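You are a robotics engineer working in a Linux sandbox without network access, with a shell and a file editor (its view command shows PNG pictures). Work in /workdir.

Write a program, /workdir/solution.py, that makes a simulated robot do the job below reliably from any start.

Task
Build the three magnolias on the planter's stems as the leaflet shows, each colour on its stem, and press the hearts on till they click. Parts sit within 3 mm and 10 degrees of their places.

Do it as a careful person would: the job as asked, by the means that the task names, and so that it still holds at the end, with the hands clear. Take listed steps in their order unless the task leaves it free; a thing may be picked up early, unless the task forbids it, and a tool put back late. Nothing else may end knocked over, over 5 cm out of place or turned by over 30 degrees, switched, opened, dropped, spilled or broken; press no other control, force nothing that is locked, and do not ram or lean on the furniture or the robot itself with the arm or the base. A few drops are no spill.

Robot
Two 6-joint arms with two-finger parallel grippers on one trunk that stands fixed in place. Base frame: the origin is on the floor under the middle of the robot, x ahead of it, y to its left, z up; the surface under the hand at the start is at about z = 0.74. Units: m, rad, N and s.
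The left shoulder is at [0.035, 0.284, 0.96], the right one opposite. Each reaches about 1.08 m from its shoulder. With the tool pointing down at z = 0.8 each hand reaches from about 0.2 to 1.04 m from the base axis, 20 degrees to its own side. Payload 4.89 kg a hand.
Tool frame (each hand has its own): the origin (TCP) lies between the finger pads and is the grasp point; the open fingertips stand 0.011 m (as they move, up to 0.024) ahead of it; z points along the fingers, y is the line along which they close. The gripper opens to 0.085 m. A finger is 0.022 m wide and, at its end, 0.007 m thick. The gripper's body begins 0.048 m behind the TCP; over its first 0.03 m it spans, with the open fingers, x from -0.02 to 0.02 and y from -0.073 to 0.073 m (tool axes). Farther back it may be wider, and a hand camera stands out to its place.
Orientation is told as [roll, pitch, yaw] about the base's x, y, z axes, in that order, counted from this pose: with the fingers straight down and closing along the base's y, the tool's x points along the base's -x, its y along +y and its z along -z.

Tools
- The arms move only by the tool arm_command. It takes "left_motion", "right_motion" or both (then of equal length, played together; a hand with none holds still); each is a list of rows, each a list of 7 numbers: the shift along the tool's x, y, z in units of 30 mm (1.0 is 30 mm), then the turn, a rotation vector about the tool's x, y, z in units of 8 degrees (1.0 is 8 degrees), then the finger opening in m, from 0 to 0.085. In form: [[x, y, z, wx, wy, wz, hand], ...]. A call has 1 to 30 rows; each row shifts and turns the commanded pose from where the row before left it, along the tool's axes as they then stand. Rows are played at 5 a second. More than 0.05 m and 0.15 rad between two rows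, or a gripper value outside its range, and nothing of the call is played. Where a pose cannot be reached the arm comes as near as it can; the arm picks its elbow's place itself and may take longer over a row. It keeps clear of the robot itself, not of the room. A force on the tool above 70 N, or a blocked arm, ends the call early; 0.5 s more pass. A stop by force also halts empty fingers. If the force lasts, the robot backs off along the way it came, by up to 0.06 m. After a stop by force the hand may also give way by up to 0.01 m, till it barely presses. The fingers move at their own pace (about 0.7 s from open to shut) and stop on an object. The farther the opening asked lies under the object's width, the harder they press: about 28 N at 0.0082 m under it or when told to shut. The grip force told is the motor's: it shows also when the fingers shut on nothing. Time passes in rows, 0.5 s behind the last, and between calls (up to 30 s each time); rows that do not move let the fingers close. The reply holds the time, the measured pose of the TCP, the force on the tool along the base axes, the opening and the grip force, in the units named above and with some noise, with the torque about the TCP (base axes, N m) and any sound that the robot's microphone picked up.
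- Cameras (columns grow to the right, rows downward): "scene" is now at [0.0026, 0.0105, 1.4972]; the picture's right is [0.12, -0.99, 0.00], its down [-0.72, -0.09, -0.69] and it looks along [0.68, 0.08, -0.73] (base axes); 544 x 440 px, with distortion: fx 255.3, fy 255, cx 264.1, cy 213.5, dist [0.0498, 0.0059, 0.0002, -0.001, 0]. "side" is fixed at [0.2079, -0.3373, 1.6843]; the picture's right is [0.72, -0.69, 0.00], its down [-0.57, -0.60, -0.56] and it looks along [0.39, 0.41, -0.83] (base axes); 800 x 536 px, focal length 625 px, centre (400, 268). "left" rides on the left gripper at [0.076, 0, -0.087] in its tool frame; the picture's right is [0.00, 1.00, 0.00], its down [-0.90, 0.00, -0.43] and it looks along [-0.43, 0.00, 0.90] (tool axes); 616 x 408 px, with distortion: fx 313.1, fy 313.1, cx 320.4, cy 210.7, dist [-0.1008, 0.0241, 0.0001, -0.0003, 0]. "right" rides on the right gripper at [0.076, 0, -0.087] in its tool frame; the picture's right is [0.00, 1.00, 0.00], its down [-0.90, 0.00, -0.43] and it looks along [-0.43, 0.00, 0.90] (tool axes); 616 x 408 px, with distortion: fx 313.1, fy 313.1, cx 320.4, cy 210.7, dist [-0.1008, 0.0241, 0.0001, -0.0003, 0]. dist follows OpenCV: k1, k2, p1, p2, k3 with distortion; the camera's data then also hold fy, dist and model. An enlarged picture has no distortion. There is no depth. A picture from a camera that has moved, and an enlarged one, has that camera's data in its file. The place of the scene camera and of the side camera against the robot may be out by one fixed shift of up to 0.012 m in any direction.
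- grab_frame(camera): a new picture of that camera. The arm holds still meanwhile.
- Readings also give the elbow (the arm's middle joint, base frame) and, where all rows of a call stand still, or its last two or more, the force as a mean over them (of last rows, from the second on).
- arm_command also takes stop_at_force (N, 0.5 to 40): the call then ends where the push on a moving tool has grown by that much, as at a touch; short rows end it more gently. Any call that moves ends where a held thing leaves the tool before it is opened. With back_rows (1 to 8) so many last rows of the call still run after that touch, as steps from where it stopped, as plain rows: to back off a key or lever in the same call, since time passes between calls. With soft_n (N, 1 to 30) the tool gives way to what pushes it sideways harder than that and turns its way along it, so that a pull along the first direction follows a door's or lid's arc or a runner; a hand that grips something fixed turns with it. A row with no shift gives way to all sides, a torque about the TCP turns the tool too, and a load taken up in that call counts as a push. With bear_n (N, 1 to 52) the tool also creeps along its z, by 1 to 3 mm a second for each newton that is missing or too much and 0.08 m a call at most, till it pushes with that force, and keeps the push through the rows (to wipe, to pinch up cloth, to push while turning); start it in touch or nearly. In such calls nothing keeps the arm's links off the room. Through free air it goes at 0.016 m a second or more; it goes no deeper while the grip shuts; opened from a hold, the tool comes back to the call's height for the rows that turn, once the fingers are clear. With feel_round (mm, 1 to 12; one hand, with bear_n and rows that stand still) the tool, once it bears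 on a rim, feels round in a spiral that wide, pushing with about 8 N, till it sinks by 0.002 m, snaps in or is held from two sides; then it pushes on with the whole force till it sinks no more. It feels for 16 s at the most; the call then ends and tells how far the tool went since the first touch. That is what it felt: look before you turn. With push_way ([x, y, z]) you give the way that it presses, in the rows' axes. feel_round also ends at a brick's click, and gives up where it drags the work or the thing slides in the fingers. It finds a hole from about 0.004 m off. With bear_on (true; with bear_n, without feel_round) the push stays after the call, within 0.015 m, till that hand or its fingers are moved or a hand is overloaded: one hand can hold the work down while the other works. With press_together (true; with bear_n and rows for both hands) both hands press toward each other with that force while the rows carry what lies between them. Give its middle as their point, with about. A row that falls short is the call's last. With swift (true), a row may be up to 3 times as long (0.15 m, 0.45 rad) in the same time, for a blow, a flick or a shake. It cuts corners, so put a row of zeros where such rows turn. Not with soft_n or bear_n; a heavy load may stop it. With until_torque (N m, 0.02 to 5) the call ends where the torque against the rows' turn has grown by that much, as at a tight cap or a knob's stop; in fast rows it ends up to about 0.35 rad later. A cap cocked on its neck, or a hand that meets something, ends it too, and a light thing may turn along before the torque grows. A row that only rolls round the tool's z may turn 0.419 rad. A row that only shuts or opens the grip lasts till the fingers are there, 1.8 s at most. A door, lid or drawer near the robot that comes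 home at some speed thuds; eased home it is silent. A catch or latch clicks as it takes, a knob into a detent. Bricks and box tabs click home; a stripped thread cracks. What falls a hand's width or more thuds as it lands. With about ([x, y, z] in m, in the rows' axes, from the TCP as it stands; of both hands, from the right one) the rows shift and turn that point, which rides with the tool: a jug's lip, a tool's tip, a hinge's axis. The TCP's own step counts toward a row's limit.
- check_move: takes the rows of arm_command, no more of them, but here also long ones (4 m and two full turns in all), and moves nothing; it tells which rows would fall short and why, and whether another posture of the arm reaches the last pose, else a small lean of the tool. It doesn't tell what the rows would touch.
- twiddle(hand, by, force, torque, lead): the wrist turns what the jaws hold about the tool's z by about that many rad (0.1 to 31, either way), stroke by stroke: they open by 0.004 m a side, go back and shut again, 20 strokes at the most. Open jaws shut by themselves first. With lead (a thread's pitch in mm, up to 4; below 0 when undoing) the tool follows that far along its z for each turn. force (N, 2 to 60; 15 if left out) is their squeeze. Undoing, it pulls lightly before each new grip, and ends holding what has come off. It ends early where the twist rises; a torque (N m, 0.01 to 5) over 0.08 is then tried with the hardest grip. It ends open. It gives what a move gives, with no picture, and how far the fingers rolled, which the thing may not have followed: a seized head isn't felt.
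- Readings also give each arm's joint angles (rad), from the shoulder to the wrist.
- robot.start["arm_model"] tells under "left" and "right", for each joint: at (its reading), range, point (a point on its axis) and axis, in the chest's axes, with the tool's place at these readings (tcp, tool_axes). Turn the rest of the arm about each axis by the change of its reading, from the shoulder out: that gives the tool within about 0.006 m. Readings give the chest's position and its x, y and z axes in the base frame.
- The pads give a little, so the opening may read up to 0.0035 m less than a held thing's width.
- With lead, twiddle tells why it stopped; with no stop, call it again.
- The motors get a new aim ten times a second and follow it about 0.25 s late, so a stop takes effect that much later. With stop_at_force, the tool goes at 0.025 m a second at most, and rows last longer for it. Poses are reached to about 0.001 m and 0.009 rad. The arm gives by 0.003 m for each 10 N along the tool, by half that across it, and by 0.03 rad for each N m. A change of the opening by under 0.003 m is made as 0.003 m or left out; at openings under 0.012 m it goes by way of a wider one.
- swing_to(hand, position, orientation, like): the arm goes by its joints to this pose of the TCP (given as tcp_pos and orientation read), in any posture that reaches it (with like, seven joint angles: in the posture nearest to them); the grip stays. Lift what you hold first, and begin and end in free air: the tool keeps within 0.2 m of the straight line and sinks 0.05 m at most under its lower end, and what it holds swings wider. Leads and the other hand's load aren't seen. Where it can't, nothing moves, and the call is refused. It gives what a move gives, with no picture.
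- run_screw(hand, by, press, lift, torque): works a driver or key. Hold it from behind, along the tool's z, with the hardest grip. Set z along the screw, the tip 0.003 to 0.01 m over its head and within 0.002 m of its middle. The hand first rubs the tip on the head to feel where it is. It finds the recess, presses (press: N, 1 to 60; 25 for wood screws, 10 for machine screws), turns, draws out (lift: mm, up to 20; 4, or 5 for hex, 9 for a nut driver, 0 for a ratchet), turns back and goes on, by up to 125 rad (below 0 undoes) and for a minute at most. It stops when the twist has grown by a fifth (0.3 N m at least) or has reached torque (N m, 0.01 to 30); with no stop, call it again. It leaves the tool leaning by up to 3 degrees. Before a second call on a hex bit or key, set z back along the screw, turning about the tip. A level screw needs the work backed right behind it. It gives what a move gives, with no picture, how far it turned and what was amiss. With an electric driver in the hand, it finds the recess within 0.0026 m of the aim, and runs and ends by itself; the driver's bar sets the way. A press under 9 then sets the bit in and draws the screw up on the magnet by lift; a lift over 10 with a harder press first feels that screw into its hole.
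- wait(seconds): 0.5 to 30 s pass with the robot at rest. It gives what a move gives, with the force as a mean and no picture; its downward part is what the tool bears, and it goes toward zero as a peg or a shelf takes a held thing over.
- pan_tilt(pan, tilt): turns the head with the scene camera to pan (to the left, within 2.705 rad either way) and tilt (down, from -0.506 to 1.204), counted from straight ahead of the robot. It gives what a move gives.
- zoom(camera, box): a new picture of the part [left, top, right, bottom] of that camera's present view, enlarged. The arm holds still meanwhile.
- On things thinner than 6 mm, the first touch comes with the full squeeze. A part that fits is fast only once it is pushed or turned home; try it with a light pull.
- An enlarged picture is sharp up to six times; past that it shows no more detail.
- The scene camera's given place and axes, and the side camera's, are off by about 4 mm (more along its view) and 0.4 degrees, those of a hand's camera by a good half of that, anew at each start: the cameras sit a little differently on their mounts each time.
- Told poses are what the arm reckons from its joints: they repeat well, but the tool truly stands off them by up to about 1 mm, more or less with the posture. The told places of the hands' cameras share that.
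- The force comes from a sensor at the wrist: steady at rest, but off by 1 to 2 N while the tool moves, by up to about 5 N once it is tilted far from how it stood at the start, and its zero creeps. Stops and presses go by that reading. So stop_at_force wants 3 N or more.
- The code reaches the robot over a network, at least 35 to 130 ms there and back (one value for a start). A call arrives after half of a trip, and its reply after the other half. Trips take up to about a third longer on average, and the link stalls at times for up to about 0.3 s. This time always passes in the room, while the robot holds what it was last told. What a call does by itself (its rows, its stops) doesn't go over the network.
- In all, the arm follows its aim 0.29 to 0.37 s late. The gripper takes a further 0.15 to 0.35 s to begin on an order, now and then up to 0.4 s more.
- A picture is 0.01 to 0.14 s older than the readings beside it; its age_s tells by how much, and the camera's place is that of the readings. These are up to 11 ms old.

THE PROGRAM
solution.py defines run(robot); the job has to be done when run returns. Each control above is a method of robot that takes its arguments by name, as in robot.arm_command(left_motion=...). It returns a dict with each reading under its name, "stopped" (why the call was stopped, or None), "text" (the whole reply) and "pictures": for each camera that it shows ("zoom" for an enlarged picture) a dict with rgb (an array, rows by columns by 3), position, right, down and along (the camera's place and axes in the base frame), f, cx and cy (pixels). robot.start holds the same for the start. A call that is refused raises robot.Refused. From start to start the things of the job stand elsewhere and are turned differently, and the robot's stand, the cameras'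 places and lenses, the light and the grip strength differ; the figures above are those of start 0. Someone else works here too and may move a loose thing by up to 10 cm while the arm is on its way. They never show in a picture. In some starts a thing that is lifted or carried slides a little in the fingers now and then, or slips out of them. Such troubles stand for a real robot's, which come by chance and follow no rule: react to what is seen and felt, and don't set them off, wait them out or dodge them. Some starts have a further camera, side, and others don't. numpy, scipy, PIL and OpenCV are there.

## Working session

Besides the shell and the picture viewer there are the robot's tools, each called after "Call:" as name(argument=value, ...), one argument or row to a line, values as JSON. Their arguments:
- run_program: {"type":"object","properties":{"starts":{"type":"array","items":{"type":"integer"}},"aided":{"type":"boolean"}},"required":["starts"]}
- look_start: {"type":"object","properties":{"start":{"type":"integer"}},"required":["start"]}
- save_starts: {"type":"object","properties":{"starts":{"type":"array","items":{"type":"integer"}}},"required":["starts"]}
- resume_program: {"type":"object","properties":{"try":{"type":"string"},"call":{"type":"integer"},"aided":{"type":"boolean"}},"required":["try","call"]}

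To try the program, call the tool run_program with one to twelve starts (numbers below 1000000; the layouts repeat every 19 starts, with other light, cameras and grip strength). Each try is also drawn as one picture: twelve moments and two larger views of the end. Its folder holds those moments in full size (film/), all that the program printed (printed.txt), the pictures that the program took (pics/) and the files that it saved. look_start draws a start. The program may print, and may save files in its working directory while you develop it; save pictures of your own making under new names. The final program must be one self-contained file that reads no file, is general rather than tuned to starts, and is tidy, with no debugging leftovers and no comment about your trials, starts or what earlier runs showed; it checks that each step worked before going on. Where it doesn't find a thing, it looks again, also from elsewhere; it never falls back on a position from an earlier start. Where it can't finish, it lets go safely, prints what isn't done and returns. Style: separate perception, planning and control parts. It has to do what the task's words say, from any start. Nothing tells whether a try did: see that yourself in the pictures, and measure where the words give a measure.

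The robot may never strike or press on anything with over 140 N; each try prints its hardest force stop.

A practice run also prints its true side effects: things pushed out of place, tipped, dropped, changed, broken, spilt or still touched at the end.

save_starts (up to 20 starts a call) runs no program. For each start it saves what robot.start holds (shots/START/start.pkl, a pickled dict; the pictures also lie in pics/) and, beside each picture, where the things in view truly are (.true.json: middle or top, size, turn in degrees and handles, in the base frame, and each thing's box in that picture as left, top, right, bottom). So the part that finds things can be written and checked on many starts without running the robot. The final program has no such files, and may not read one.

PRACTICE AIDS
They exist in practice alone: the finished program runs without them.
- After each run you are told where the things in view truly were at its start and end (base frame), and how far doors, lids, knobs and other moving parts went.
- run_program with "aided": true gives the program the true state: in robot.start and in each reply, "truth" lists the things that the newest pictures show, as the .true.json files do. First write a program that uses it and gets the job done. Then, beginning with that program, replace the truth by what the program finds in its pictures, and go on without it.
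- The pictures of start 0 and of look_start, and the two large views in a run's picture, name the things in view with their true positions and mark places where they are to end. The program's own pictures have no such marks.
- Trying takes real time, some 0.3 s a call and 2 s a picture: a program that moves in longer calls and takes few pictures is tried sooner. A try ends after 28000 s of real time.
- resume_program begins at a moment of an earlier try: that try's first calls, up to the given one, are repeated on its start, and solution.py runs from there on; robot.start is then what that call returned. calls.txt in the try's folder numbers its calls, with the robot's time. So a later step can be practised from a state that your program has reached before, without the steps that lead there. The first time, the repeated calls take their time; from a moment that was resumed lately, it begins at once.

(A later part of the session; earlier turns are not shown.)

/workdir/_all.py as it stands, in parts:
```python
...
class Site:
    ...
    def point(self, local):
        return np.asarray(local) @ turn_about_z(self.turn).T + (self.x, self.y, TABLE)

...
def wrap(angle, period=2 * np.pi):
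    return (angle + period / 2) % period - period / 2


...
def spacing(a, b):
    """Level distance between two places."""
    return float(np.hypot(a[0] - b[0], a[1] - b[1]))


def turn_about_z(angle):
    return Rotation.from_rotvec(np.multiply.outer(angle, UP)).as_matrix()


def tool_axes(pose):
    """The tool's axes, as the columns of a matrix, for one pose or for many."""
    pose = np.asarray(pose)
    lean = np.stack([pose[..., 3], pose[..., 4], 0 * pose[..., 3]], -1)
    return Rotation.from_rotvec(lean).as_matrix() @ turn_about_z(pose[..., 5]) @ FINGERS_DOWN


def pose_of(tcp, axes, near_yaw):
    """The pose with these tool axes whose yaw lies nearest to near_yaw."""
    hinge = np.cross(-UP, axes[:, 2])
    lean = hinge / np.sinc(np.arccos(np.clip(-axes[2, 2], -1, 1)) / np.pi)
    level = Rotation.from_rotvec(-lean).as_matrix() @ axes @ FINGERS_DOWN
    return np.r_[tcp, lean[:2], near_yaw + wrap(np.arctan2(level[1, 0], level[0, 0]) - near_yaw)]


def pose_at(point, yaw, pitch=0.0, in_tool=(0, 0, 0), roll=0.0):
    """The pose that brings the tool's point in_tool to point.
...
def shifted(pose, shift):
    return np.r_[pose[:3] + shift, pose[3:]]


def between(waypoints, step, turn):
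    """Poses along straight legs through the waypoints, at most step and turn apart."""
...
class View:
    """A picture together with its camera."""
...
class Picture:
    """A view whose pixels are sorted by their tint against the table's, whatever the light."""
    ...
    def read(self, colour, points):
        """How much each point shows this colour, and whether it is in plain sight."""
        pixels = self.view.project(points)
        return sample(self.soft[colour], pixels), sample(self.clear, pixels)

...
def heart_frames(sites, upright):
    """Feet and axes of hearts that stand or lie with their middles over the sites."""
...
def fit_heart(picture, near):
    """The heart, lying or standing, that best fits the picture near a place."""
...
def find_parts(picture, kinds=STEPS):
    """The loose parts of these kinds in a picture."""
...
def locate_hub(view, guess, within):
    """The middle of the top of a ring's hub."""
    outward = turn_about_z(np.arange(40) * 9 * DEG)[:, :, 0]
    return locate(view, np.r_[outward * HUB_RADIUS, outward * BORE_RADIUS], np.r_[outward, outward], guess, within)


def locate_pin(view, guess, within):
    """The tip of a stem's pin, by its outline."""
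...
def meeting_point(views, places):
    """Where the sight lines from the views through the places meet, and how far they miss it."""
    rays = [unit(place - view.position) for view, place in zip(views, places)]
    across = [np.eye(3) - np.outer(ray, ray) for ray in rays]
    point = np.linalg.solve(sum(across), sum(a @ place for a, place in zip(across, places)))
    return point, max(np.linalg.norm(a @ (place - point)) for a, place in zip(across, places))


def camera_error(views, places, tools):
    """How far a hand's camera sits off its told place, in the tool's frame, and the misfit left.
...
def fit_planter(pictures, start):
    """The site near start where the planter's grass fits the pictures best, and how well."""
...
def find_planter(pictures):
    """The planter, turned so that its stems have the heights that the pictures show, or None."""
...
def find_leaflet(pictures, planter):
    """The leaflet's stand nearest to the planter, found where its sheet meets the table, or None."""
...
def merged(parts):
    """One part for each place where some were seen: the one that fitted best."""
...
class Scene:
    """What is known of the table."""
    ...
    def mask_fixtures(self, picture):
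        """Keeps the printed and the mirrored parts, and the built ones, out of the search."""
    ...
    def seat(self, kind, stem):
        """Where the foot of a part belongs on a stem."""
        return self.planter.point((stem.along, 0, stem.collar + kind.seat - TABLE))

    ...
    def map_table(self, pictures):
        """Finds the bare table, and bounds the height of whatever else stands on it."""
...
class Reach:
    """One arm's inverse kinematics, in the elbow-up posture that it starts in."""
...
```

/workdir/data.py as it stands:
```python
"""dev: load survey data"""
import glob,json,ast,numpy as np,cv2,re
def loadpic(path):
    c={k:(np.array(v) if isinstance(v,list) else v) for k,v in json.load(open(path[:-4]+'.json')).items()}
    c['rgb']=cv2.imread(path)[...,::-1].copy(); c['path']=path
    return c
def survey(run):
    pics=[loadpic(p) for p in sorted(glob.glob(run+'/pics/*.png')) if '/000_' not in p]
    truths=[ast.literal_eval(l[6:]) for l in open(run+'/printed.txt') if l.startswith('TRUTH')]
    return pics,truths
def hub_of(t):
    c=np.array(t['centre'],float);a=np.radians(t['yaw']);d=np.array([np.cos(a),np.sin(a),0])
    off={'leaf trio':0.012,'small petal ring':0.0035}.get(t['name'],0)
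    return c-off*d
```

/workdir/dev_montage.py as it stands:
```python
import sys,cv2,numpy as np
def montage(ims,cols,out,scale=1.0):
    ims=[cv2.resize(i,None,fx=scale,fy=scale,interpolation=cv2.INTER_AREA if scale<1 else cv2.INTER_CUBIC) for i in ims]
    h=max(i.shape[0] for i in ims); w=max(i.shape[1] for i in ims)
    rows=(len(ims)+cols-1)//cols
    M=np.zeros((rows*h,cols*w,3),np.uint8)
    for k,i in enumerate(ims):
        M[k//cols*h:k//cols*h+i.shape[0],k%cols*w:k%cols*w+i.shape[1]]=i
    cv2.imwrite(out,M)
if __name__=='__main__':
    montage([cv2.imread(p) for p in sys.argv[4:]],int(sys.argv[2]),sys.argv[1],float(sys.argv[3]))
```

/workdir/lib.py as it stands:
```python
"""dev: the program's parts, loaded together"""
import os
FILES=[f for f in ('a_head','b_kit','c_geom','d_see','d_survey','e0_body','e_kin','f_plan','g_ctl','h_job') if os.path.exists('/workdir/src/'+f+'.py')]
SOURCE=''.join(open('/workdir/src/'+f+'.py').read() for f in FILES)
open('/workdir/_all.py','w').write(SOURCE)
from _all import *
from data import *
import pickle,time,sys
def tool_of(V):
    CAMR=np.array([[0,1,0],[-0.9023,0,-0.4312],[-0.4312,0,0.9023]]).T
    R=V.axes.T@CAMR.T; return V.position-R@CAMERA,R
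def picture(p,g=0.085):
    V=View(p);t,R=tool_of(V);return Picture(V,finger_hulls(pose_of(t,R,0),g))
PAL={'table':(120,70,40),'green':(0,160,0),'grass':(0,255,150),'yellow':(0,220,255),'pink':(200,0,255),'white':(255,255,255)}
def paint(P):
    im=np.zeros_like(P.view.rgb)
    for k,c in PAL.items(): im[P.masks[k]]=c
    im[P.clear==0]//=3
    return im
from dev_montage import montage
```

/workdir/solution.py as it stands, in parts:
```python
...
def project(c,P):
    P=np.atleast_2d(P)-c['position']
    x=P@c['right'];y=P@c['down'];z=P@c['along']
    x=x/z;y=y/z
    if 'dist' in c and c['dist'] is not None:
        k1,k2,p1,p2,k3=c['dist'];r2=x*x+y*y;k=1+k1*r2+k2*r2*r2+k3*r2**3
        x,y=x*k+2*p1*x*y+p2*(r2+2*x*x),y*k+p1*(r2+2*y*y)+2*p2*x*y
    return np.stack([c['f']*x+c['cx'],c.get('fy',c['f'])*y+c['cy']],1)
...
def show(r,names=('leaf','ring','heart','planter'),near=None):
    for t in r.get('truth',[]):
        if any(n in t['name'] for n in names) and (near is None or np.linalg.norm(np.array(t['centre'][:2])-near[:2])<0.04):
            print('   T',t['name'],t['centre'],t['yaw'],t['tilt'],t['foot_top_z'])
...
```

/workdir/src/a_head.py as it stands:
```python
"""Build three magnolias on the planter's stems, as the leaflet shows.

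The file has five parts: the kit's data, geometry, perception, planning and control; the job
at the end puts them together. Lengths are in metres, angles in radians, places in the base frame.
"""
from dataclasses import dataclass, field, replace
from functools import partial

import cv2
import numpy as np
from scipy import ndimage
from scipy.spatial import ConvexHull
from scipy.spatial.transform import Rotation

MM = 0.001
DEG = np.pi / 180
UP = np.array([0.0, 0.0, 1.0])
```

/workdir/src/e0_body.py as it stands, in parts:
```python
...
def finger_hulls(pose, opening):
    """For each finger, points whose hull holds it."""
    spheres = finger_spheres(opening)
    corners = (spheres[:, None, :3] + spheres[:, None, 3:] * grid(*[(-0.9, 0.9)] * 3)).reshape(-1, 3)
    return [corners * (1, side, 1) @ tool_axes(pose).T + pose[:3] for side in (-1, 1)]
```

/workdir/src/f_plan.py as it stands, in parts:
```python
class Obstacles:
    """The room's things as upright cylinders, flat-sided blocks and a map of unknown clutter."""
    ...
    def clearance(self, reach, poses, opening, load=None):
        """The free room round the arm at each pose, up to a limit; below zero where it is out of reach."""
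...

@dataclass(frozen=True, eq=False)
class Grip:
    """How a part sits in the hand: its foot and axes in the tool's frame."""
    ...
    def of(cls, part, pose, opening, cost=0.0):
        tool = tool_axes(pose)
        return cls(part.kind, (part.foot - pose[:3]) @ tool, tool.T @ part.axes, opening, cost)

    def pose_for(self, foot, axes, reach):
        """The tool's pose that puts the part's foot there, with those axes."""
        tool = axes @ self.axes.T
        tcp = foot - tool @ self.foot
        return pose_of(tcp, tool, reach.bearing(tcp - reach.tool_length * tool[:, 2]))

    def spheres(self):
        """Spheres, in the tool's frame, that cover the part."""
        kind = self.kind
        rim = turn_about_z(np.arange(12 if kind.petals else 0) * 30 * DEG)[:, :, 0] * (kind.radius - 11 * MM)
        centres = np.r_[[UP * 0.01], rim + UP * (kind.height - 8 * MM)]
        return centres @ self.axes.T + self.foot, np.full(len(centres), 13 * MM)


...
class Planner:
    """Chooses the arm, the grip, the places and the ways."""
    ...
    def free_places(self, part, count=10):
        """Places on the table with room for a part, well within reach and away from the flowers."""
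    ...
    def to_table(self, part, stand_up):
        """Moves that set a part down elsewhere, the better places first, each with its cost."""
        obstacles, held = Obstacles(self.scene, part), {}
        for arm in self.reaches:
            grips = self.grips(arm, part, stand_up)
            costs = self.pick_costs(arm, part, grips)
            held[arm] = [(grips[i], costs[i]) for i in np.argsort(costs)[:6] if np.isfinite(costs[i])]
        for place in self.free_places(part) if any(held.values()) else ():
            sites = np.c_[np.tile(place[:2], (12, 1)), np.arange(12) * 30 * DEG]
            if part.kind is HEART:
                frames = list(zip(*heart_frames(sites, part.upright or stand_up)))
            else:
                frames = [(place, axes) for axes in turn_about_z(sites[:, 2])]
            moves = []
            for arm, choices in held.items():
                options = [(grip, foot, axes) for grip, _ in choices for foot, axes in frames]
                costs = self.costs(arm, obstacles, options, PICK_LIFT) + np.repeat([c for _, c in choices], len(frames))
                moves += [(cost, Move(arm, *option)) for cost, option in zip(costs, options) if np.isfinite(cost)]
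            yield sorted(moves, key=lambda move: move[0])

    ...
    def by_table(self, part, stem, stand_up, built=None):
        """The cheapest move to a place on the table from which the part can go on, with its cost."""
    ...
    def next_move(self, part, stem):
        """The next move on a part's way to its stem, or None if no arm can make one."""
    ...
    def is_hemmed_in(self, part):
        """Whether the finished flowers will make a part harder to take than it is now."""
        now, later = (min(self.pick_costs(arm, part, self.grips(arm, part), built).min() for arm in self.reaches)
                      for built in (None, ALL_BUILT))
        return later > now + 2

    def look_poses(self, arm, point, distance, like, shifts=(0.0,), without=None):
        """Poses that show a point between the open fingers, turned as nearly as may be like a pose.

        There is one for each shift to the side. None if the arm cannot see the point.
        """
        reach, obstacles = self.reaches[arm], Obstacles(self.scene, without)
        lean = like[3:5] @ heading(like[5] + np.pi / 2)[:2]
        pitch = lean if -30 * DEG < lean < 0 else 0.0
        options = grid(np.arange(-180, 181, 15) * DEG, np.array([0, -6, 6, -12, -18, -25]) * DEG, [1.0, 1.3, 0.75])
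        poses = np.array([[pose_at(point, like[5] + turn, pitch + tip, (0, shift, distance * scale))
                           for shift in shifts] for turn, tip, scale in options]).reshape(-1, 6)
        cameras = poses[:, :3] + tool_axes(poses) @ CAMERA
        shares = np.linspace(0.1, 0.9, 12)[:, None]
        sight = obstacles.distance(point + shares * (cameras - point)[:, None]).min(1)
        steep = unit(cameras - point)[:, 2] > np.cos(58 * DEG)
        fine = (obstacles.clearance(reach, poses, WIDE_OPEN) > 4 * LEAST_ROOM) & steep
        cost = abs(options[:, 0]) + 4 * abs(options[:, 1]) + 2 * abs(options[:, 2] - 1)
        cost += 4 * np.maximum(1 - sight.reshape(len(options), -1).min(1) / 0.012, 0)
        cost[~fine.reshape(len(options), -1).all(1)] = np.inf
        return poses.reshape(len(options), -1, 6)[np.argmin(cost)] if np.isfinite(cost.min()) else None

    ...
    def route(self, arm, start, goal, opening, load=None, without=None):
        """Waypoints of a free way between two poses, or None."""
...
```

```bash
cd /workdir; cat > src/g_ctl.py <<'E'


# ======================================================================================
# Control
# ======================================================================================

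TOUCH = 4.0             # N: a touch that ends a careful move
PRESS = 18.0            # N: the push that clicks a heart home


class Mishap(Exception):
    """A step did not go as planned."""


class Arm:
    """Moves one arm, works its fingers and takes pictures with its camera."""

    def __init__(self, robot, name):
        self.robot, self.name, self.reply = robot, name, robot.start
        self.reach = Reach(robot.start["arm_model"][name], np.array(robot.start["chest position"]))
        self.aim = np.zeros(6)
        self.aim = self.pose
        self.opening = WIDE_OPEN
        self.camera_error = np.zeros(3)
        self.lens = robot.start["pictures"][name]
        view, tool = View(self.lens), tool_axes(self.aim)
        self.mount = (view.position - self.aim[:3]) @ tool, view.axes @ tool

    @property
    def pose(self):
        axes = Rotation.from_euler("xyz", self.reply[self.name + "_orientation"]).as_matrix() @ FINGERS_DOWN
        return pose_of(np.array(self.reply[self.name + "_tcp_pos"]), axes, self.aim[5])

    @property
    def gap(self):
        return self.reply[self.name + "_finger_gap"]

    @property
    def holds_something(self):
        return self.opening == 0 and self.gap > 0.004

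    @property
    def heard_click(self):
        return any(line.startswith("heard") and ("snap" in line or "click" in line)
                   for line in self.reply["text"].splitlines())

    def play(self, poses, **options):
        """Goes through poses, one for each row. False if the robot stopped on the way."""
        for first in range(0, len(poses), 30):
            path = np.array([self.aim, *poses[first:first + 30]])
            axes = tool_axes(path)
            shifts = np.einsum("nij,ni->nj", axes[:-1], np.diff(path[:, :3], axis=0))
            turns = Rotation.from_matrix(axes[:-1].transpose(0, 2, 1) @ axes[1:]).as_rotvec()
            rows = np.c_[shifts / 0.03, turns / (8 * DEG), np.full(len(shifts), self.opening)]
            self.reply = self.robot.arm_command(**{self.name + "_motion": rows.tolist()}, **options)
            self.aim = path[-1]
            if self.reply["stopped"]:
                passed = between(path, 0.2 * MM, 0.2 * DEG)
                self.aim = passed[np.argmin(np.linalg.norm((passed - self.pose) * (1, 1, 1, 0.1, 0.1, 0.1), axis=1))]
                return False
        return True

    def off_aim(self):
        """How far the tool stands from its aim, a turn counted at the length of the tool."""
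        return np.linalg.norm((self.pose - self.aim) * (1, 1, 1, 0.15, 0.15, 0.15))

    def travel(self, waypoints, opening=None):
        """Moves through free air, with a short rest at each corner."""
        self.opening = self.opening if opening is None else opening
        for attempt in range(3):
            corners = [self.aim, *waypoints[-1 if attempt else 0:]]
            poses = [pose for a, b in zip(corners[:-1], corners[1:]) for pose in (*between([a, b], 0.045, 7.5 * DEG), b)]
            if not self.play(poses):
                self.aim = self.pose
                raise Mishap(f"the {self.name} arm was stopped: {self.reply['stopped']}")
            arrived = self.off_aim() < 2.5 * MM
            self.aim = self.aim + (self.pose - self.aim) * (0.15 if arrived else 1)
            if arrived:
                return
        raise Mishap(f"the {self.name} arm did not get where it was sent")

    def rise(self, height):
        """Lifts the tool straight up."""
        self.play(between([self.aim, shifted(self.aim, UP * height)], 0.015, 1))

    def lower(self, height, slow_from, force=TOUCH):
        """Lowers the TCP to a height, slowly from another on. True if it touched something."""
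        levels = [max(height, min(slow_from, self.aim[2])), height]
        corner, end = (np.r_[self.aim[:2], level, self.aim[3:]] for level in levels)
        return not self.play([*between([self.aim, corner], 5 * MM, 1), *between([corner, end], 1.2 * MM, 1)],
                             stop_at_force=force)

    def set_fingers(self, opening):
        self.opening = opening
        self.play([self.aim, self.aim])

    def trim(self, in_tool, target):
        """Brings a point of the tool right over a target.

        The joints move in steps, the wrist's being the finest at the tool, so the wrist does it.
        """
        for _ in range(3):
            pose = self.pose
            error = (target - pose[:3] - tool_axes(pose) @ in_tool) * (1, 1, 0)
            if np.linalg.norm(error) < 0.35 * MM:
                return
            axes = tool_axes(self.aim)
            wrist = np.array([0, 0, -self.reach.tool_length])
            lever = axes @ (in_tool - wrist)
            turned = Rotation.from_rotvec(np.cross(UP, error) / lever[2]).as_matrix() @ axes
            self.play([pose_of(self.aim[:3] + (axes - turned) @ wrist, turned, self.aim[5])])

    def feel_for_hole(self, force):
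        """Bears down and feels round till what the fingers hold sinks onto a pin."""
        self.play([self.aim, self.aim], bear_n=force, feel_round=4, push_way=(-UP @ tool_axes(self.aim)).tolist())
        self.aim = self.pose

    def shot(self):
        """A whole picture from the hand."""
        picture = self.robot.grab_frame(camera=self.name)["pictures"][self.name]
        view = View(picture, tool_axes(self.pose) @ self.camera_error)
        return Picture(view, finger_hulls(self.pose, np.clip(self.gap, 0, WIDE_OPEN)))

    def close_up(self, point, times=6.0):
        """An enlarged view of a point."""
        pose, tool = self.pose, tool_axes(self.pose)
        right, down, along = self.mount[1] @ tool.T
        whole = View({**self.lens, "position": pose[:3] + tool @ self.mount[0],
                      "right": right, "down": down, "along": along}, tool @ self.camera_error)
        half = whole.size / times / 2
        middle = np.clip(whole.project(point), half, whole.size - half)
        reply = self.robot.zoom(camera=self.name, box=[*(middle - half).tolist(), *(middle + half).tolist()])
        return View(reply["pictures"]["zoom"], tool @ self.camera_error)


def grasp(arm, part, grip):
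    """From over a part, takes it and lifts it. Returns how it sits in the hand."""
    pose = grip.pose_for(part.foot, part.axes, arm.reach)
    if arm.lower(pose[2], pose[2] + 2.5 * MM) and arm.pose[2] > pose[2] + 2 * MM:
        raise Mishap(f"the fingers met something over the {part.kind.name}")
    arm.set_fingers(0)
    if not 0.012 < arm.gap < (0.018 if part.upright else 0.027):
        arm.set_fingers(grip.opening)
        raise Mishap(f"the fingers did not get hold of the {part.kind.name}")
    held = Grip.of(part, arm.pose, grip.opening)
    middle = held.foot + held.axes[:, 2] * part.kind.height / 2
    arm.rise(PICK_LIFT)
    return replace(held, foot=held.foot - middle * (0, 1, 0))


def set_down(arm, grip, pose):
    """From over a place on the table, stands the held part there and lets go."""
    arm.lower(pose[2] - 3 * MM, pose[2] + 4 * MM, TOUCH - 1)
    if arm.pose[2] > pose[2] + 8 * MM:
        raise Mishap(f"something is in the way of the {grip.kind.name}")
    let_go(arm, grip, PICK_LIFT)


def let_go(arm, grip, lift):
    arm.rise(0.4 * MM)
    arm.set_fingers(grip.opening)
    arm.rise(lift)


def foot_height(arm, grip):
    return (arm.pose[:3] + tool_axes(arm.pose) @ grip.foot)[2]


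def thread(arm, grip, tip, seat_height):
    """From just over a pin, slides the held ring down it to its seat."""
    def lower_foot(height, slow_from, force=TOUCH):
        above = arm.aim[2] - (arm.aim[:3] + tool_axes(arm.aim) @ grip.foot)[2]
        return arm.lower(height + above, slow_from + above, force)

    for force in (TOUCH, 2 * TOUCH):
        if not lower_foot(tip[2] - 5 * MM, tip[2] + 5 * MM, force):
            break
    else:
        arm.feel_for_hole(2 * TOUCH)
    if foot_height(arm, grip) > tip[2] - 2 * MM:
        raise Mishap(f"the {grip.kind.name} did not find its pin")
    for force in (TOUCH, 1.5 * TOUCH, 2.5 * TOUCH):
        touched = lower_foot(seat_height - 3 * MM, seat_height + 2 * MM, force)
        if foot_height(arm, grip) < seat_height + 1.5 * MM:
            if touched:
                return
            break
    raise Mishap(f"the {grip.kind.name} did not come to rest on its seat")


def press_home(arm, grip, tip, seat_height):
    """From just over a pin, presses the held heart onto it till it clicks."""
    above = arm.aim[2] - (arm.aim[:3] + tool_axes(arm.aim) @ grip.foot)[2]
    for force in (PRESS, 1.5 * PRESS):
        arm.lower(seat_height + above - force * 0.3 * MM - MM, tip[2] + above + 5 * MM, force)
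        if arm.heard_click:
            return
        if foot_height(arm, grip) > tip[2] - 2 * MM:
            arm.rise(2 * MM)
            arm.feel_for_hole(PRESS)
            if arm.heard_click:
                return
    raise Mishap("the heart did not click")
E
cat > src/h_job.py <<'E'


# ======================================================================================
# The job
# ======================================================================================

LOOK_DISTANCE = 0.07
SURVEY_HEIGHT = TABLE + 0.36
REST = {"left": (0.45, 0.57), "right": (0.45, -0.57)}
SURVEY = (("right", (0.52, -0.18), 0), ("right", (0.79, -0.18), 0), ("left", (0.52, 0.52), 0),
          ("left", (0.79, 0.52), 0), ("left", (0.79, 0.18), 0), ("left", (0.52, 0.18), 0))
WIDER_SURVEY = (("right", (0.75, -0.45), 0), ("right", (0.5, -0.4), -60), ("right", (0.72, -0.02), 90),
                ("left", (0.86, 0.3), -90), ("left", (0.66, 0.75), 0), ("left", (0.42, 0.15), 0))
MOVES_PER_PART = 12


class Job:
    def __init__(self, robot):
        self.arms = {name: Arm(robot, name) for name in ("left", "right")}
        self.resting = set()
        self.scene = self.planner = None
        self.held = None        # (arm, part, grip) while a hand carries a part

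    # ---- getting about

    def go(self, arm, goal, opening=None, without=None):
        """Brings a hand to a pose by a free way, with the other arm out of it."""
        for other in self.arms.values():
            if other is not arm:
                self.rest(other)
        self.move_alone(arm, goal, opening, without)
        self.resting.discard(arm)

    def move_alone(self, arm, goal, opening=None, without=None):
        way = [arm.aim, goal]
        if self.scene:
            load, without = (self.held[2].spheres(), self.held[1]) if self.held else (None, without)
            widest = np.clip(max(arm.gap, opening or 0), 0.015, WIDE_OPEN)
            way = self.planner.route(arm.name, arm.aim, goal, widest, load, without)
            if way is None:
                raise Mishap(f"there is no free way for the {arm.name} arm")
        arm.travel(way[1:], opening)

    def rest(self, arm):
        if arm not in self.resting:
            self.move_alone(arm, np.array([*REST[arm.name], SURVEY_HEIGHT, 0, 0, 0]))
            self.resting.add(arm)

    def go_to_look(self, arm, pose, without=None):
        """Opens the hand wide only on arrival, unless there is room for it all the way."""
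        try:
            self.go(arm, pose, WIDE_OPEN, without)
        except Mishap:
            if arm.reply["stopped"]:
                raise
            self.go(arm, pose, None, without)
            arm.set_fingers(WIDE_OPEN)

    # ---- looking

    def survey(self, stations):
        """Pictures of the table from high above, each with the arm that took it."""
        shots = []
        for name, (x, y), yaw in stations:
            arm = self.arms[name]
            self.go_to_look(arm, np.array([x, y, SURVEY_HEIGHT, 0, 0, yaw * DEG]))
            shots.append((arm, tool_axes(arm.pose), arm.shot()))
        return shots

    def take_stock(self, pictures):
        """Makes the scene anew from pictures. False if they do not show the planter."""
        old = self.scene
        planter = find_planter(pictures) if old is None or not old.built else old.planter
        if planter is None:
            return False
        scene = Scene(planter, old.leaflet if old and old.built else find_leaflet(pictures, planter))
        scene.built = old.built if old else set()
        seen = merged([part for picture in pictures for part in find_parts(scene.mask_fixtures(picture))])
        for kind in STEPS:
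            scene.parts += [part for part in seen if part.kind is kind][:len(STEMS)]
        scene.map_table(pictures)
        self.scene = scene
        self.planner = Planner(scene, {name: arm.reach for name, arm in self.arms.items()})
        return True

    def look_round(self):
        """Surveys the table, from more places if something is missing."""
        shots = self.survey(SURVEY)
        if not self.take_stock([shot[2] for shot in shots]) or len(self.scene.parts) + len(self.scene.built) < 12:
            shots += self.survey(WIDER_SURVEY)
            if not self.take_stock([shot[2] for shot in shots]):
                raise Mishap("the planter is not to be seen")
        return shots

    def look_at(self, arm, part, like):
        """Looks at a loose part from close by and notes where it is. False if it has moved."""
        before = part.middle, part.turn, part.upright
        for distance in (LOOK_DISTANCE, 0.22):
            poses = self.planner.look_poses(arm.name, part.middle, distance, like, without=part)
            if poses is None:
                continue
            self.go_to_look(arm, poses[0])
            others = [other for other in self.scene.parts if other is not part]
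            found = [seen for seen in find_parts(self.scene.mask_fixtures(arm.shot()), (part.kind,))
                     if seen.colour == part.colour and all(spacing(seen.middle, o.middle) > 0.015 for o in others)]
            if found:
                seen = min(found, key=lambda seen: spacing(seen.middle, part.middle))
                break
        else:
            self.scene.parts.remove(part)
            raise Mishap(f"the {part.kind.name} is not where it was")
        near = distance == LOOK_DISTANCE and spacing(seen.middle, before[0]) < 0.015
        if near and part.kind is HEART:
            seen = fit_heart(Picture(arm.close_up(seen.middle, 3.0), []), seen.middle)
        elif near:
            seen.foot = locate_hub(arm.close_up(seen.foot + UP * HUB_HEIGHT), seen.foot + UP * HUB_HEIGHT,
                                   4 * MM)[0] - UP * HUB_HEIGHT
        period = 2 * np.pi / max(part.kind.petals, 1)
        turned = 0.0 if part.kind is HEART and seen.upright else wrap(seen.turn - before[1], period)
        part.axes = turn_about_z(turned) @ part.axes if seen.upright == before[2] else seen.axes
        part.foot = seen.foot
        return near and seen.upright == before[2] and abs(turned) < 12 * DEG

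    def calibrate(self, arm):
        """Measures how the hand's camera really sits, by looking at one hub from several sides."""
        def stations(ring):
            bearing = arm.reach.bearing(ring.foot)
            return np.array([pose_at(ring.foot + UP * HUB_HEIGHT, bearing + turn * DEG, 0, (0, shift, LOOK_DISTANCE))
                             for turn, shift in ((-70, 0), (70, -0.03), (70, 0.03))])

        def suits(ring):
            return Obstacles(self.scene).clearance(arm.reach, stations(ring), WIDE_OPEN).min() > 0.015

        for _ in range(4):
            rings = [part for part in self.scene.parts if part.kind in (LEAF, LARGE) and suits(part)]
            if not rings:
                return
            ring = min(rings, key=lambda part: (part.colour == "white", spacing(part.foot, self.scene.seat(LEAF, STEMS[1]))))
            try:
                if not self.look_at(arm, ring, stations(ring)[0]):
                    continue
                views, places, tools = [], [], []
                for pose in stations(ring):
                    self.go_to_look(arm, pose)
                    views.append(arm.close_up(ring.foot + UP * HUB_HEIGHT))
                    places.append(locate_hub(views[-1], ring.foot + UP * HUB_HEIGHT, 11 * MM)[0])
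                    tools.append(tool_axes(arm.pose))
            except Mishap as mishap:
                self.recover(mishap)
                continue
            error, misfit = camera_error(views, places, tools)
            if misfit < 0.4 * MM and np.linalg.norm(error) < 0.012:
                arm.camera_error = arm.camera_error + error
                return

    def measure_pin(self, arm, stem, like):
        """The tip of a stem's pin, from two close looks."""
        for within in (5 * MM, 12 * MM):
            guess = self.scene.seat(LEAF, stem) + UP * PIN_LENGTH
            poses = self.planner.look_poses(arm.name, guess, LOOK_DISTANCE, like, (-0.025, 0.025), stem)
            if poses is None:
                break
            views = []
            for pose in poses:
                self.go_to_look(arm, pose)
                views.append(arm.close_up(guess))
            places, edges = zip(*(locate_pin(view, guess, within) for view in views))
            tip, miss = meeting_point(views, places)
            if miss < 0.3 * MM and abs(tip[2] - stem.top) < 2.5 * MM and min(edges) > 1.2:
                planter = self.scene.planter
                self.scene.planter = replace(planter, x=planter.x + tip[0] - guess[0], y=planter.y + tip[1] - guess[1])
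                return tip
        raise Mishap(f"the pin of the {stem.colour} flower's stem was not made out")

    # ---- handling

    def carry_out(self, part, move):
        """Makes a move, unless a last look shows that it has to be planned again."""
        arm, grip, stem = self.arms[move.arm], move.grip, move.stem
        tip = stem and self.measure_pin(arm, stem, grip.pose_for(move.foot, move.axes, arm.reach))
        if not self.look_at(arm, part, grip.pose_for(part.foot, part.axes, arm.reach)):
            return
        over = shifted(grip.pose_for(part.foot, part.axes, arm.reach), UP * PICK_LIFT)
        self.go(arm, over, grip.opening, part)
        self.held = arm, part, grip
        grip = grasp(arm, part, grip)
        self.held = arm, part, grip
        if stem:
            self.mount(arm, part, grip, stem, tip, move.axes)
        else:
            self.put_down(arm, part, grip, move.foot, move.axes)

    def carry_to(self, arm, pose):
        if arm.holds_something:
            self.go(arm, pose)
        if not arm.holds_something:
            raise Mishap("the part has left the fingers")

    def put_down(self, arm, part, grip, foot, axes):
        pose = grip.pose_for(foot, axes, arm.reach)
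        self.carry_to(arm, shifted(pose, UP * PICK_LIFT))
        set_down(arm, grip, pose)
        part.foot, part.axes, self.held = foot, axes, None

    def mount(self, arm, part, grip, stem, tip, axes):
        """Brings the held part to its seat on a stem and lets go."""
        kind = part.kind
        self.carry_to(arm, grip.pose_for(tip + UP * STEM_LIFT, axes, arm.reach))
        arm.close_up(tip + UP * (STEM_LIFT + 0.008), 2.0)  # DEV
        near = grip.pose_for(tip + UP * 4 * MM, axes, arm.reach)
        arm.lower(near[2], near[2])
        arm.trim(grip.foot, tip)
        seat_height = tip[2] - PIN_LENGTH + kind.seat
        (press_home if kind is HEART else thread)(arm, grip, tip, seat_height)
        let_go(arm, grip, tip[2] - seat_height + STEM_LIFT + 0.01)
        self.held = None
        self.scene.parts.remove(part)
        self.scene.built.add((kind, stem))
        arm.set_fingers(WIDE_OPEN)  # DEV
        arm.close_up(tip - UP * 0.02, 1.8)  # DEV

    def recover(self, mishap):
        """After a mishap: frees the hand, and sets down what it still holds."""
        print(f"Trying again: {mishap}.")
        if self.held:
            arm, part, grip = self.held
            if not arm.holds_something:
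                self.held = None
                if arm.opening == 0:
                    self.scene.parts.remove(part)
            on_stem = any(spacing(arm.aim, self.scene.seat(LEAF, stem)) < 0.03 for stem in STEMS)
            arm.rise(PIN_LENGTH + STEM_LIFT if on_stem and arm.aim[2] < TABLE + 0.26 else 0.02)
            if self.held:
                move = self.planner.put_away(arm.name, part, grip)
                self.put_down(arm, part, grip, move.foot, move.axes)

    def part_for(self, kind, stem):
        """The loose part that is to go on a stem next; the table is searched if none is known."""
        for searched in (False, True):
            parts = [part for part in self.scene.parts
                     if part.kind is kind and (kind in (LEAF, HEART) or part.colour == stem.colour)]
            if parts:
                return min(parts, key=lambda part: (not part.upright, spacing(part.foot, self.scene.seat(kind, stem))))
            if not searched:
                self.look_round()
        return None

    def build(self, kind, stem):
        """Gets one part onto its stem. False if that cannot be done."""
        for _ in range(MOVES_PER_PART):
            try:
                part = self.part_for(kind, stem)
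                move = part and self.planner.next_move(part, stem)
                if move is None:
                    return False
                self.carry_out(part, move)
            except Mishap as mishap:
                self.recover(mishap)
            if (kind, stem) in self.scene.built:
                return True
        return False

    def clear_round_planter(self):
        """Moves aside the parts that the flowers would be in the way of later."""
        for _ in range(8):
            part = next((p for p in self.scene.parts if p.kind is not LEAF and self.planner.is_hemmed_in(p)), None)
            move = part and self.planner.move_aside(part)
            if move is None:
                return
            try:
                self.carry_out(part, move)
            except Mishap as mishap:
                self.recover(mishap)

    def do(self):
        shots = self.look_round()
        for arm in self.arms.values():
            self.calibrate(arm)
        for arm, tool, picture in shots:
            picture.view.position += tool @ arm.camera_error
        self.scene.planter = fit_planter([shot[2] for shot in shots], astuple(self.scene.planter))[0]
        self.clear_round_planter()
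        for kind in STEPS:
            for stem in STEMS:
                if not self.build(kind, stem):
                    return

    def finish(self):
        """Takes the hands away and tells what is not done."""
        for arm in self.arms.values():
            try:
                self.rest(arm)
            except Mishap as mishap:
                print(f"The {arm.name} arm stays where it is: {mishap}.")
        built = self.scene.built if self.scene else ()
        missing = [f"{kind.name} of the {stem.colour} flower" for kind in STEPS for stem in STEMS
                   if (kind, stem) not in built]
        print("Not done: " + ", ".join(missing) + "." if missing else "All three magnolias are built.")


def run(robot):
    job = Job(robot)
    try:
        job.do()
    except (Mishap, robot.Refused) as trouble:
        print(f"Giving up: {trouble}.")
    job.finish()
E
python - <<'E'
s=open('/workdir/src/a_head.py').read()
s=s.replace('import dataclass, field, replace','import astuple, dataclass, field, replace')
open('/workdir/src/a_head.py','w').write(s)
s=open('/workdir/src/f_plan.py').read()
s=s.replace('''    def look_poses(''','''    def move_aside(self, part):
        """A move to open table; a lying heart is stood up on the way if that can be done with ease."""
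        ways = [self.by_table(part, STEMS[1], False, ALL_BUILT)]
        if not part.upright:
            cost, move = self.by_table(part, STEMS[1], True, ALL_BUILT)
            ways.append((cost - DETOUR_COST, move))
        return min(ways, key=lambda way: way[0])[1]

    def put_away(self, arm, part, grip):
        """Where to set down a part that is in the hand already, or None."""
        obstacles = Obstacles(self.scene, part)
        for place in self.free_places(part, 30):
            options = [(grip, foot, axes) for foot, axes in resting_frames(part.kind, place, part.upright)]
            costs = self.costs(arm, obstacles, options, PICK_LIFT)
            if np.isfinite(costs.min()):
                return Move(arm, *options[np.argmin(costs)])
        return None

    def look_poses(''')
s=s.replace('''            sites = np.c_[np.tile(place[:2], (12, 1)), np.arange(12) * 30 * DEG]
            if part.kind is HEART:
                frames = list(zip(*heart_frames(sites, part.upright or stand_up)))
            else:
                frames = [(place, axes) for axes in turn_about_z(sites[:, 2])]
''','''            frames = resting_frames(part.kind, place, part.upright or stand_up)
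''')
s=s.replace('''@dataclass(frozen=True, eq=False)
class Move''','''def resting_frames(kind, place, upright):
    """Feet and axes of a part that rests at a place, turned every way."""
    sites = np.c_[np.tile(place[:2], (12, 1)), np.arange(12) * 30 * DEG]
    if kind is HEART:
        return list(zip(*heart_frames(sites, upright)))
    return [(place, axes) for axes in turn_about_z(sites[:, 2])]


@dataclass(frozen=True, eq=False)
class Move''')
open('/workdir/src/f_plan.py','w').write(s)
E
cat > harness.py <<'E'


# ---------------- development harness (not part of the final program) ----------------
import pickle, sys, traceback, time
_LOG = []
_real_run = run
def _note(*a):
    _LOG.append(dict(kind='note', text=' '.join(str(x) for x in a)))
class _Robot:
    def __init__(s, r):
        s._r = r; s.start = r.start; s.Refused = r.Refused
        _LOG.append(dict(kind='start', reply={k: v for k, v in r.start.items() if k != 'pictures'}))
    def __getattr__(s, name):
        def call(**kw):
            f = sys._getframe(1); stack = []
            while f and f.f_code.co_name != 'run':
                stack.append(f.f_code.co_name); f = f.f_back
            r = getattr(s._r, name)(**kw)
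            _LOG.append(dict(kind=name, stack=stack[::-1], kw=kw, cpu=time.process_time(), reply={k: v for k, v in r.items() if k != 'pictures'}))
            return r
        return call
def _spy(owner, name, show):
    get = (lambda: owner[name]) if isinstance(owner, dict) else (lambda: getattr(owner, name))
    f = get()
    def g(*a, **k):
        r = f(*a, **k)
        try: _LOG.append(dict(kind='spy', name=name, data=show(r, *a, **k)))
        except Exception as e: _note('spy failed', name, repr(e))
        return r
    owner.__setitem__(name, g) if isinstance(owner, dict) else setattr(owner, name, g)
def _before(owner, name, show):
    f = getattr(owner, name)
    def g(*a, **k):
        _LOG.append(dict(kind='spy', name=name, data=show(*a, **k)))
        return f(*a, **k)
    setattr(owner, name, g)
_pd = lambda p: dict(kind=p.kind.name, colour=p.colour, foot=p.foot.copy(), axes=p.axes.copy(), match=p.match)
_G = globals()
_spy(_G, 'locate_pin', lambda r, v, g, w: dict(place=r[0], edges=r[1], guess=g))
_spy(_G, 'locate_hub', lambda r, v, g, w: dict(place=r[0], edges=r[1], guess=g))
_spy(_G, 'meeting_point', lambda r, *a: dict(tip=r[0], miss=r[1]))
_spy(_G, 'camera_error', lambda r, *a: dict(error=r[0], misfit=r[1]))
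_spy(_G, 'grasp', lambda r, *a: dict(foot=r.foot, axes=r.axes))
_spy(Job, 'look_at', lambda r, s, arm, part, like: dict(ok=r, **_pd(part)))
_spy(Job, 'take_stock', lambda r, s, p: dict(planter=astuple(s.scene.planter), leaflet=s.scene.leaflet and astuple(s.scene.leaflet), parts=[_pd(q) for q in s.scene.parts]))
_before(Job, 'carry_out', lambda s, part, m: dict(arm=m.arm, stem=m.stem and m.stem.index, to=m.foot, pick=m.grip.pose_for(part.foot, part.axes, s.arms[m.arm].reach), put=m.grip.pose_for(m.foot, m.axes, s.arms[m.arm].reach), **_pd(part)))
_before(Job, 'recover', lambda s, m: dict(text=str(m)))
def run(robot):
    try:
        _real_run(_Robot(robot))
    except Exception:
        print(traceback.format_exc()[-900:])
    finally:
        pickle.dump(_LOG, open('log.pkl', 'wb'))
E
cat > mkdev.sh <<'E'
#!/bin/sh
cd /workdir; python -c "import lib; open('solution.py','w').write(lib.SOURCE+open('harness.py').read())" && python -c "import solution"
E
chmod +x mkdev.sh; ./mkdev.sh; wc -l solution.py
```

```text
1634 solution.py
```

Call:
run_program(
  starts=[0],
  aided=true,
)

```text
start 0: the program ran to its end; ended at 137 s after 131 calls; force stops 0; side effects: none; picture: runs/009_start0/film.png
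truly, at the start (base frame, m): mirrored planter middle [0.707, 0.149, 0.847], turned -76.0 degrees; leaf trio middle [0.571, 0.527, 0.746], turned -90.0 degrees; large petal ring middle [0.596, -0.305, 0.751], turned 93.0 degrees; small petal ring middle [0.54, 0.257, 0.754], turned 19.0 degrees; leaf trio middle [0.739, -0.131, 0.746], turned -50.0 degrees; large petal ring middle [0.618, 0.39, 0.751], turned -166.0 degrees; small petal ring middle [0.717, -0.291, 0.754], turned 77.0 degrees; leaf trio middle [0.796, 0.399, 0.746], turned -14.0 degrees; large petal ring middle [0.715, 0.569, 0.751], turned -157.0 degrees; small petal ring middle [0.539, -0.158, 0.754], turned -81.0 degrees; flower heart middle [0.494, 0.436, 0.748], turned -94.0 degrees; flower heart middle [0.502, 0.051, 0.748], turned 172.0 degrees; flower heart middle [0.51, 0.012, 0.748], turned -153.0 degrees; rhinestone trim spool middle [1.05, -0.3, 0.768], turned -90.0 degrees
truly, at the end (base frame, m): mirrored planter middle [0.707, 0.149, 0.847], turned -76.0 degrees; leaf trio middle [0.571, 0.527, 0.746], turned -90.0 degrees; large petal ring middle [0.596, -0.305, 0.751], turned 93.0 degrees; small petal ring middle [0.54, 0.257, 0.754], turned 19.0 degrees; leaf trio middle [0.739, -0.131, 0.746], turned -50.0 degrees; large petal ring middle [0.618, 0.39, 0.751], turned -166.0 degrees; small petal ring middle [0.717, -0.291, 0.754], turned 77.0 degrees; leaf trio middle [0.796, 0.399, 0.746], turned -14.0 degrees; large petal ring middle [0.715, 0.569, 0.751], turned -157.0 degrees; small petal ring middle [0.539, -0.158, 0.754], turned -81.0 degrees; flower heart middle [0.494, 0.436, 0.748], turned -94.0 degrees; flower heart middle [0.502, 0.051, 0.748], turned 172.0 degrees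; flower heart middle [0.51, 0.012, 0.748], turned -153.0 degrees
Trying again: the pin of the pink flower's stem was not made out.
Trying again: the pin of the pink flower's stem was not made out.
Trying again: the pin of the pink flower's stem was not made out.
Trying again: the pin of the pink flower's stem was not made out.
Trying again: the pin of the pink flower's stem was not made out.
Trying again: the pin of the pink flower's stem was not made out.
Trying again: the pin of the pink flower's stem was not made out.
Trying again: the pin of the pink flower's stem was not made out.
Trying again: the pin of the pink flower's stem was not made out.
Trying again: the pin of the pink flower's stem was not made out.
Trying again: the pin of the pink flower's stem was not made out.
Trying again: the pin of the pink flower's stem was not made out.
Not done: leaf trio of the pink flower, leaf trio of the white flower, leaf trio of the yellow flower, large petal ring of the pink flower, large petal ring of the white flower, large petal ring of the yellow flower, small petal ring of the pink flower, small petal ring of the white flower, small petal ring of the yellow flower, heart of the pink flower, heart of the white flower, heart of the yellow flower.
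```

```bash
cd /workdir; wc -l src/*; cat > lg.py <<'E'
"""dev: print a run's log.  lg.py run [first last] [-v]"""
import pickle,sys,numpy as np,glob
np.set_printoptions(precision=4,suppress=True,linewidth=200)
def load(run):
    run=glob.glob('/workdir/runs/*'+run)[-1] if not run.startswith(('runs','/')) else run
    L=pickle.load(open(run+'/log.pkl','rb'));n=0
    for e in L:
        if 'kw' in e: n+=1
        e['n']=n
    return run,L
def fmt(v):
    if isinstance(v,np.ndarray): return str(np.round(v,4)) if v.ndim==1 else 'z'+str(np.round(v[:,2],2))+'x%.0f'%np.degrees(np.arctan2(v[1,0],v[0,0]))
    if isinstance(v,(float,np.floating)): return '%.4g'%v
    if isinstance(v,list): return 'list%d'%len(v)
    if isinstance(v,tuple): return str(np.round(v,4))
    return str(v)
def line(e):
    if e['kind']=='spy': return '     *'+e['name']+' '+' '.join(k+'='+fmt(v) for k,v in e['data'].items())
    if e['kind']=='note': return '     !'+e['text']
    if 'kw' not in e: return ''
    r=e['reply'];s='%d t=%.0f %s'%(e['n'],r['clock'],'.'.join(e['stack'][-3:]))
    if e['kind']=='arm_command':
        a='left' if 'left_motion' in e['kw'] else 'right'
        s+=' %s%d %s F%s g%.4f'%(a[0],len(e['kw'][a+'_motion']),r[a+'_tcp_pos'],r[a+'_ft_force'],r[a+'_finger_gap'])
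        if r['stopped']: s+=' STOP:'+str(r['stopped'])[:70]
    s+=' '.join(' <'+l+'>' for l in r['text'].split('\n') if l.startswith('heard'))
    return s
if __name__=='__main__':
    run,L=load(sys.argv[1]);a,b=(int(sys.argv[2]),int(sys.argv[3])) if len(sys.argv)>3 else (0,10**9)
    for e in L:
        if a<=e['n']<=b and ('-s' not in sys.argv or e['kind']=='spy'): print(line(e))
E
python lg.py 009_start0 0 55 -s
```

```text
   18 src/a_head.py
   94 src/b_kit.py
  114 src/c_geom.py
  283 src/d_see.py
  157 src/d_survey.py
   42 src/e0_body.py
   42 src/e_kin.py
  320 src/f_plan.py
  203 src/g_ctl.py
  307 src/h_job.py
 1580 total
     *take_stock planter=[ 0.7075  0.1445 -1.3297] leaflet=[ 0.8822  0.2082 -1.5468] parts=list12
     *locate_hub place=[0.784 0.402 0.752] edges=2.035 guess=[0.7831 0.4031 0.752 ]
     *look_at ok=True kind=leaf trio colour=green foot=[0.784 0.402 0.74 ] axes=z[0. 0. 1.]x106 match=0.9328
     *locate_hub place=[0.7839 0.4018 0.752 ] edges=2.031 guess=[0.784 0.402 0.752]
     *locate_hub place=[0.7856 0.4016 0.752 ] edges=2.071 guess=[0.784 0.402 0.752]
     *locate_hub place=[0.7854 0.4016 0.752 ] edges=2.531 guess=[0.784 0.402 0.752]
     *camera_error error=[-0.0005  0.0008  0.0005] misfit=1.413e-05
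     *locate_hub place=[ 0.7311 -0.1241  0.752 ] edges=2.108 guess=[ 0.7306 -0.1235  0.752 ]
     *look_at ok=True kind=leaf trio colour=green foot=[ 0.7311 -0.1241  0.74  ] axes=z[0. 0. 1.]x70 match=0.9194
     *locate_hub place=[ 0.7307 -0.1235  0.752 ] edges=2.222 guess=[ 0.7311 -0.1241  0.752 ]
     *locate_hub place=[ 0.7302 -0.1217  0.752 ] edges=2.356 guess=[ 0.7311 -0.1241  0.752 ]
     *locate_hub place=[ 0.7293 -0.1219  0.752 ] edges=2.563 guess=[ 0.7311 -0.1241  0.752 ]
     *camera_error error=[-0.0001 -0.0003  0.0023] misfit=0.0001253
     *carry_out arm=left stem=0 to=[0.694  0.2712 0.84  ] pick=[ 0.784   0.402   0.769   0.     -0.      0.4085] put=[ 0.694   0.2712  0.869   0.     -0.     -0.198 ] kind=leaf trio colour=green foot=[0.784 0.402 0.74 ] axes=z[0. 0. 1.]x106 match=0.9328
     *locate_pin place=[0.6887 0.272  0.884 ] edges=0.2674 guess=[0.694  0.2712 0.884 ]
     *locate_pin place=[0.689  0.2674 0.884 ] edges=0.2958 guess=[0.694  0.2712 0.884 ]
     *meeting_point tip=[0.6955 0.2679 0.8687] miss=0.000551
     *locate_pin place=[0.6818 0.27   0.884 ] edges=1.06 guess=[0.694  0.2712 0.884 ]
     *locate_pin place=[0.6817 0.2591 0.884 ] edges=0.3351 guess=[0.694  0.2712 0.884 ]
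     *meeting_point tip=[0.6984 0.2583 0.8412] miss=0.001182
     *recover text=the pin of the pink flower's stem was not made out
     *carry_out arm=left stem=0 to=[0.694  0.2712 0.84  ] pick=[ 0.784   0.402   0.769   0.     -0.      0.4085] put=[ 0.694   0.2712  0.869   0.     -0.     -0.198 ] kind=leaf trio colour=green foot=[0.784 0.402 0.74 ] axes=z[0. 0. 1.]x106 match=0.9328
     *locate_pin place=[0.6887 0.2667 0.884 ] edges=0.3616 guess=[0.694  0.2712 0.884 ]
     *locate_pin place=[0.689  0.2662 0.884 ] edges=0.2635 guess=[0.694  0.2712 0.884 ]
     *meeting_point tip=[0.6894 0.2663 0.8828] miss=0.0001964
     *locate_pin place=[0.6817 0.27   0.884 ] edges=1.05 guess=[0.694  0.2712 0.884 ]
     *locate_pin place=[0.693  0.2596 0.884 ] edges=0.3041 guess=[0.694  0.2712 0.884 ]
     *meeting_point tip=[0.6934 0.2623 0.8694] miss=0.006808
     *recover text=the pin of the pink flower's stem was not made out
     *carry_out arm=left stem=0 to=[0.694  0.2712 0.84  ] pick=[ 0.784   0.402   0.769   0.     -0.      0.4085] put=[ 0.694   0.2712  0.869   0.     -0.     -0.198 ] kind=leaf trio colour=green foot=[0.784 0.402 0.74 ] axes=z[0. 0. 1.]x106 match=0.9328
     *locate_pin place=[0.6887 0.2663 0.884 ] edges=0.3375 guess=[0.694  0.2712 0.884 ]
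     *locate_pin place=[0.6889 0.2723 0.884 ] edges=0.2969 guess=[0.694  0.2712 0.884 ]
     *meeting_point tip=[0.6816 0.2712 0.9007] miss=0.000393
```

```bash
cd /workdir; cat > t9.py <<'E'
from lib import *
import _all
D=[]
for run in sorted(glob.glob('runs/008_start*')):
    pics,T=survey(run);D.append(([picture(p) for p in pics],T[0][0]))
def ev(size):
    _all.GRASS_SIZE=np.array(size);o=[]
    for Ps,t in D:
        s,m=fit_planter(Ps,(*t['centre'][:2],t['yaw']*DEG));o.append([(s.x-t['centre'][0])*1e3,(s.y-t['centre'][1])*1e3,s.turn/DEG-t['yaw'],m])
    o=np.array(o);print(size,np.round(o.mean(0),2),np.round(o.std(0),2))
for size in ([.308,.068,.045],[.308,.068,.05],[.308,.068,.04],[.30,.068,.045],[.314,.068,.045],[.308,.074,.045],[.314,.074,.045],[.314,.074,.05],[.312,.072,.042]): ev(size)
E
python t9.py
```

```text
[0.308, 0.068, 0.045] [ 1.89 -2.35 -0.03  0.65] [2.2  1.61 0.36 0.05]
[0.308, 0.068, 0.05] [ 0.34 -0.78 -0.01  0.75] [2.07 1.67 0.36 0.05]
[0.308, 0.068, 0.04] [ 3.19 -3.57 -0.1   0.54] [2.55 3.48 0.58 0.05]
[0.3, 0.068, 0.045] [ 1.75 -0.3  -0.05  0.63] [2.13 2.58 0.38 0.05]
[0.314, 0.068, 0.045] [ 1.94 -2.88 -0.09  0.64] [2.3  2.23 0.37 0.05]
[0.308, 0.074, 0.045] [ 3.01 -2.42 -0.01  0.6 ] [2.48 2.16 0.33 0.05]
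[0.314, 0.074, 0.045] [ 3.18 -3.    0.01  0.59] [2.45 2.29 0.34 0.05]
[0.314, 0.074, 0.05] [ 0.53 -0.91 -0.04  0.63] [1.98 1.49 0.46 0.05]
[0.312, 0.072, 0.042] [ 3.37 -4.18 -0.01  0.56] [2.63 2.35 0.39 0.05]
```

```bash
cd /workdir; sed -i 's/^for size in .*/for size in ([.304,.064,.05],[.304,.064,.052],[.304,.064,.054],[.306,.066,.052],[.30,.06,.052],[.302,.062,.052],[.304,.064,.056]): ev(size)/' t9.py; python t9.py
```

```text
[0.304, 0.064, 0.05] [ 0.21 -0.7  -0.16  0.62] [1.77 2.06 0.48 0.04]
[0.304, 0.064, 0.052] [-0.41 -0.74 -0.17  0.63] [1.71 2.37 0.47 0.03]
[0.304, 0.064, 0.054] [-1.11 -1.06 -0.14  0.62] [1.88 2.26 0.51 0.03]
[0.306, 0.066, 0.052] [-0.18 -0.34 -0.03  0.71] [1.84 1.94 0.42 0.04]
[0.3, 0.06, 0.052] [-0.69 -1.59 -0.2   0.46] [3.54 3.   0.48 0.03]
[0.302, 0.062, 0.052] [-0.49 -0.88 -0.14  0.54] [2.05 2.71 0.5  0.04]
[0.304, 0.064, 0.056] [-1.7  -0.74 -0.06  0.61] [2.13 1.88 0.5  0.03]
```

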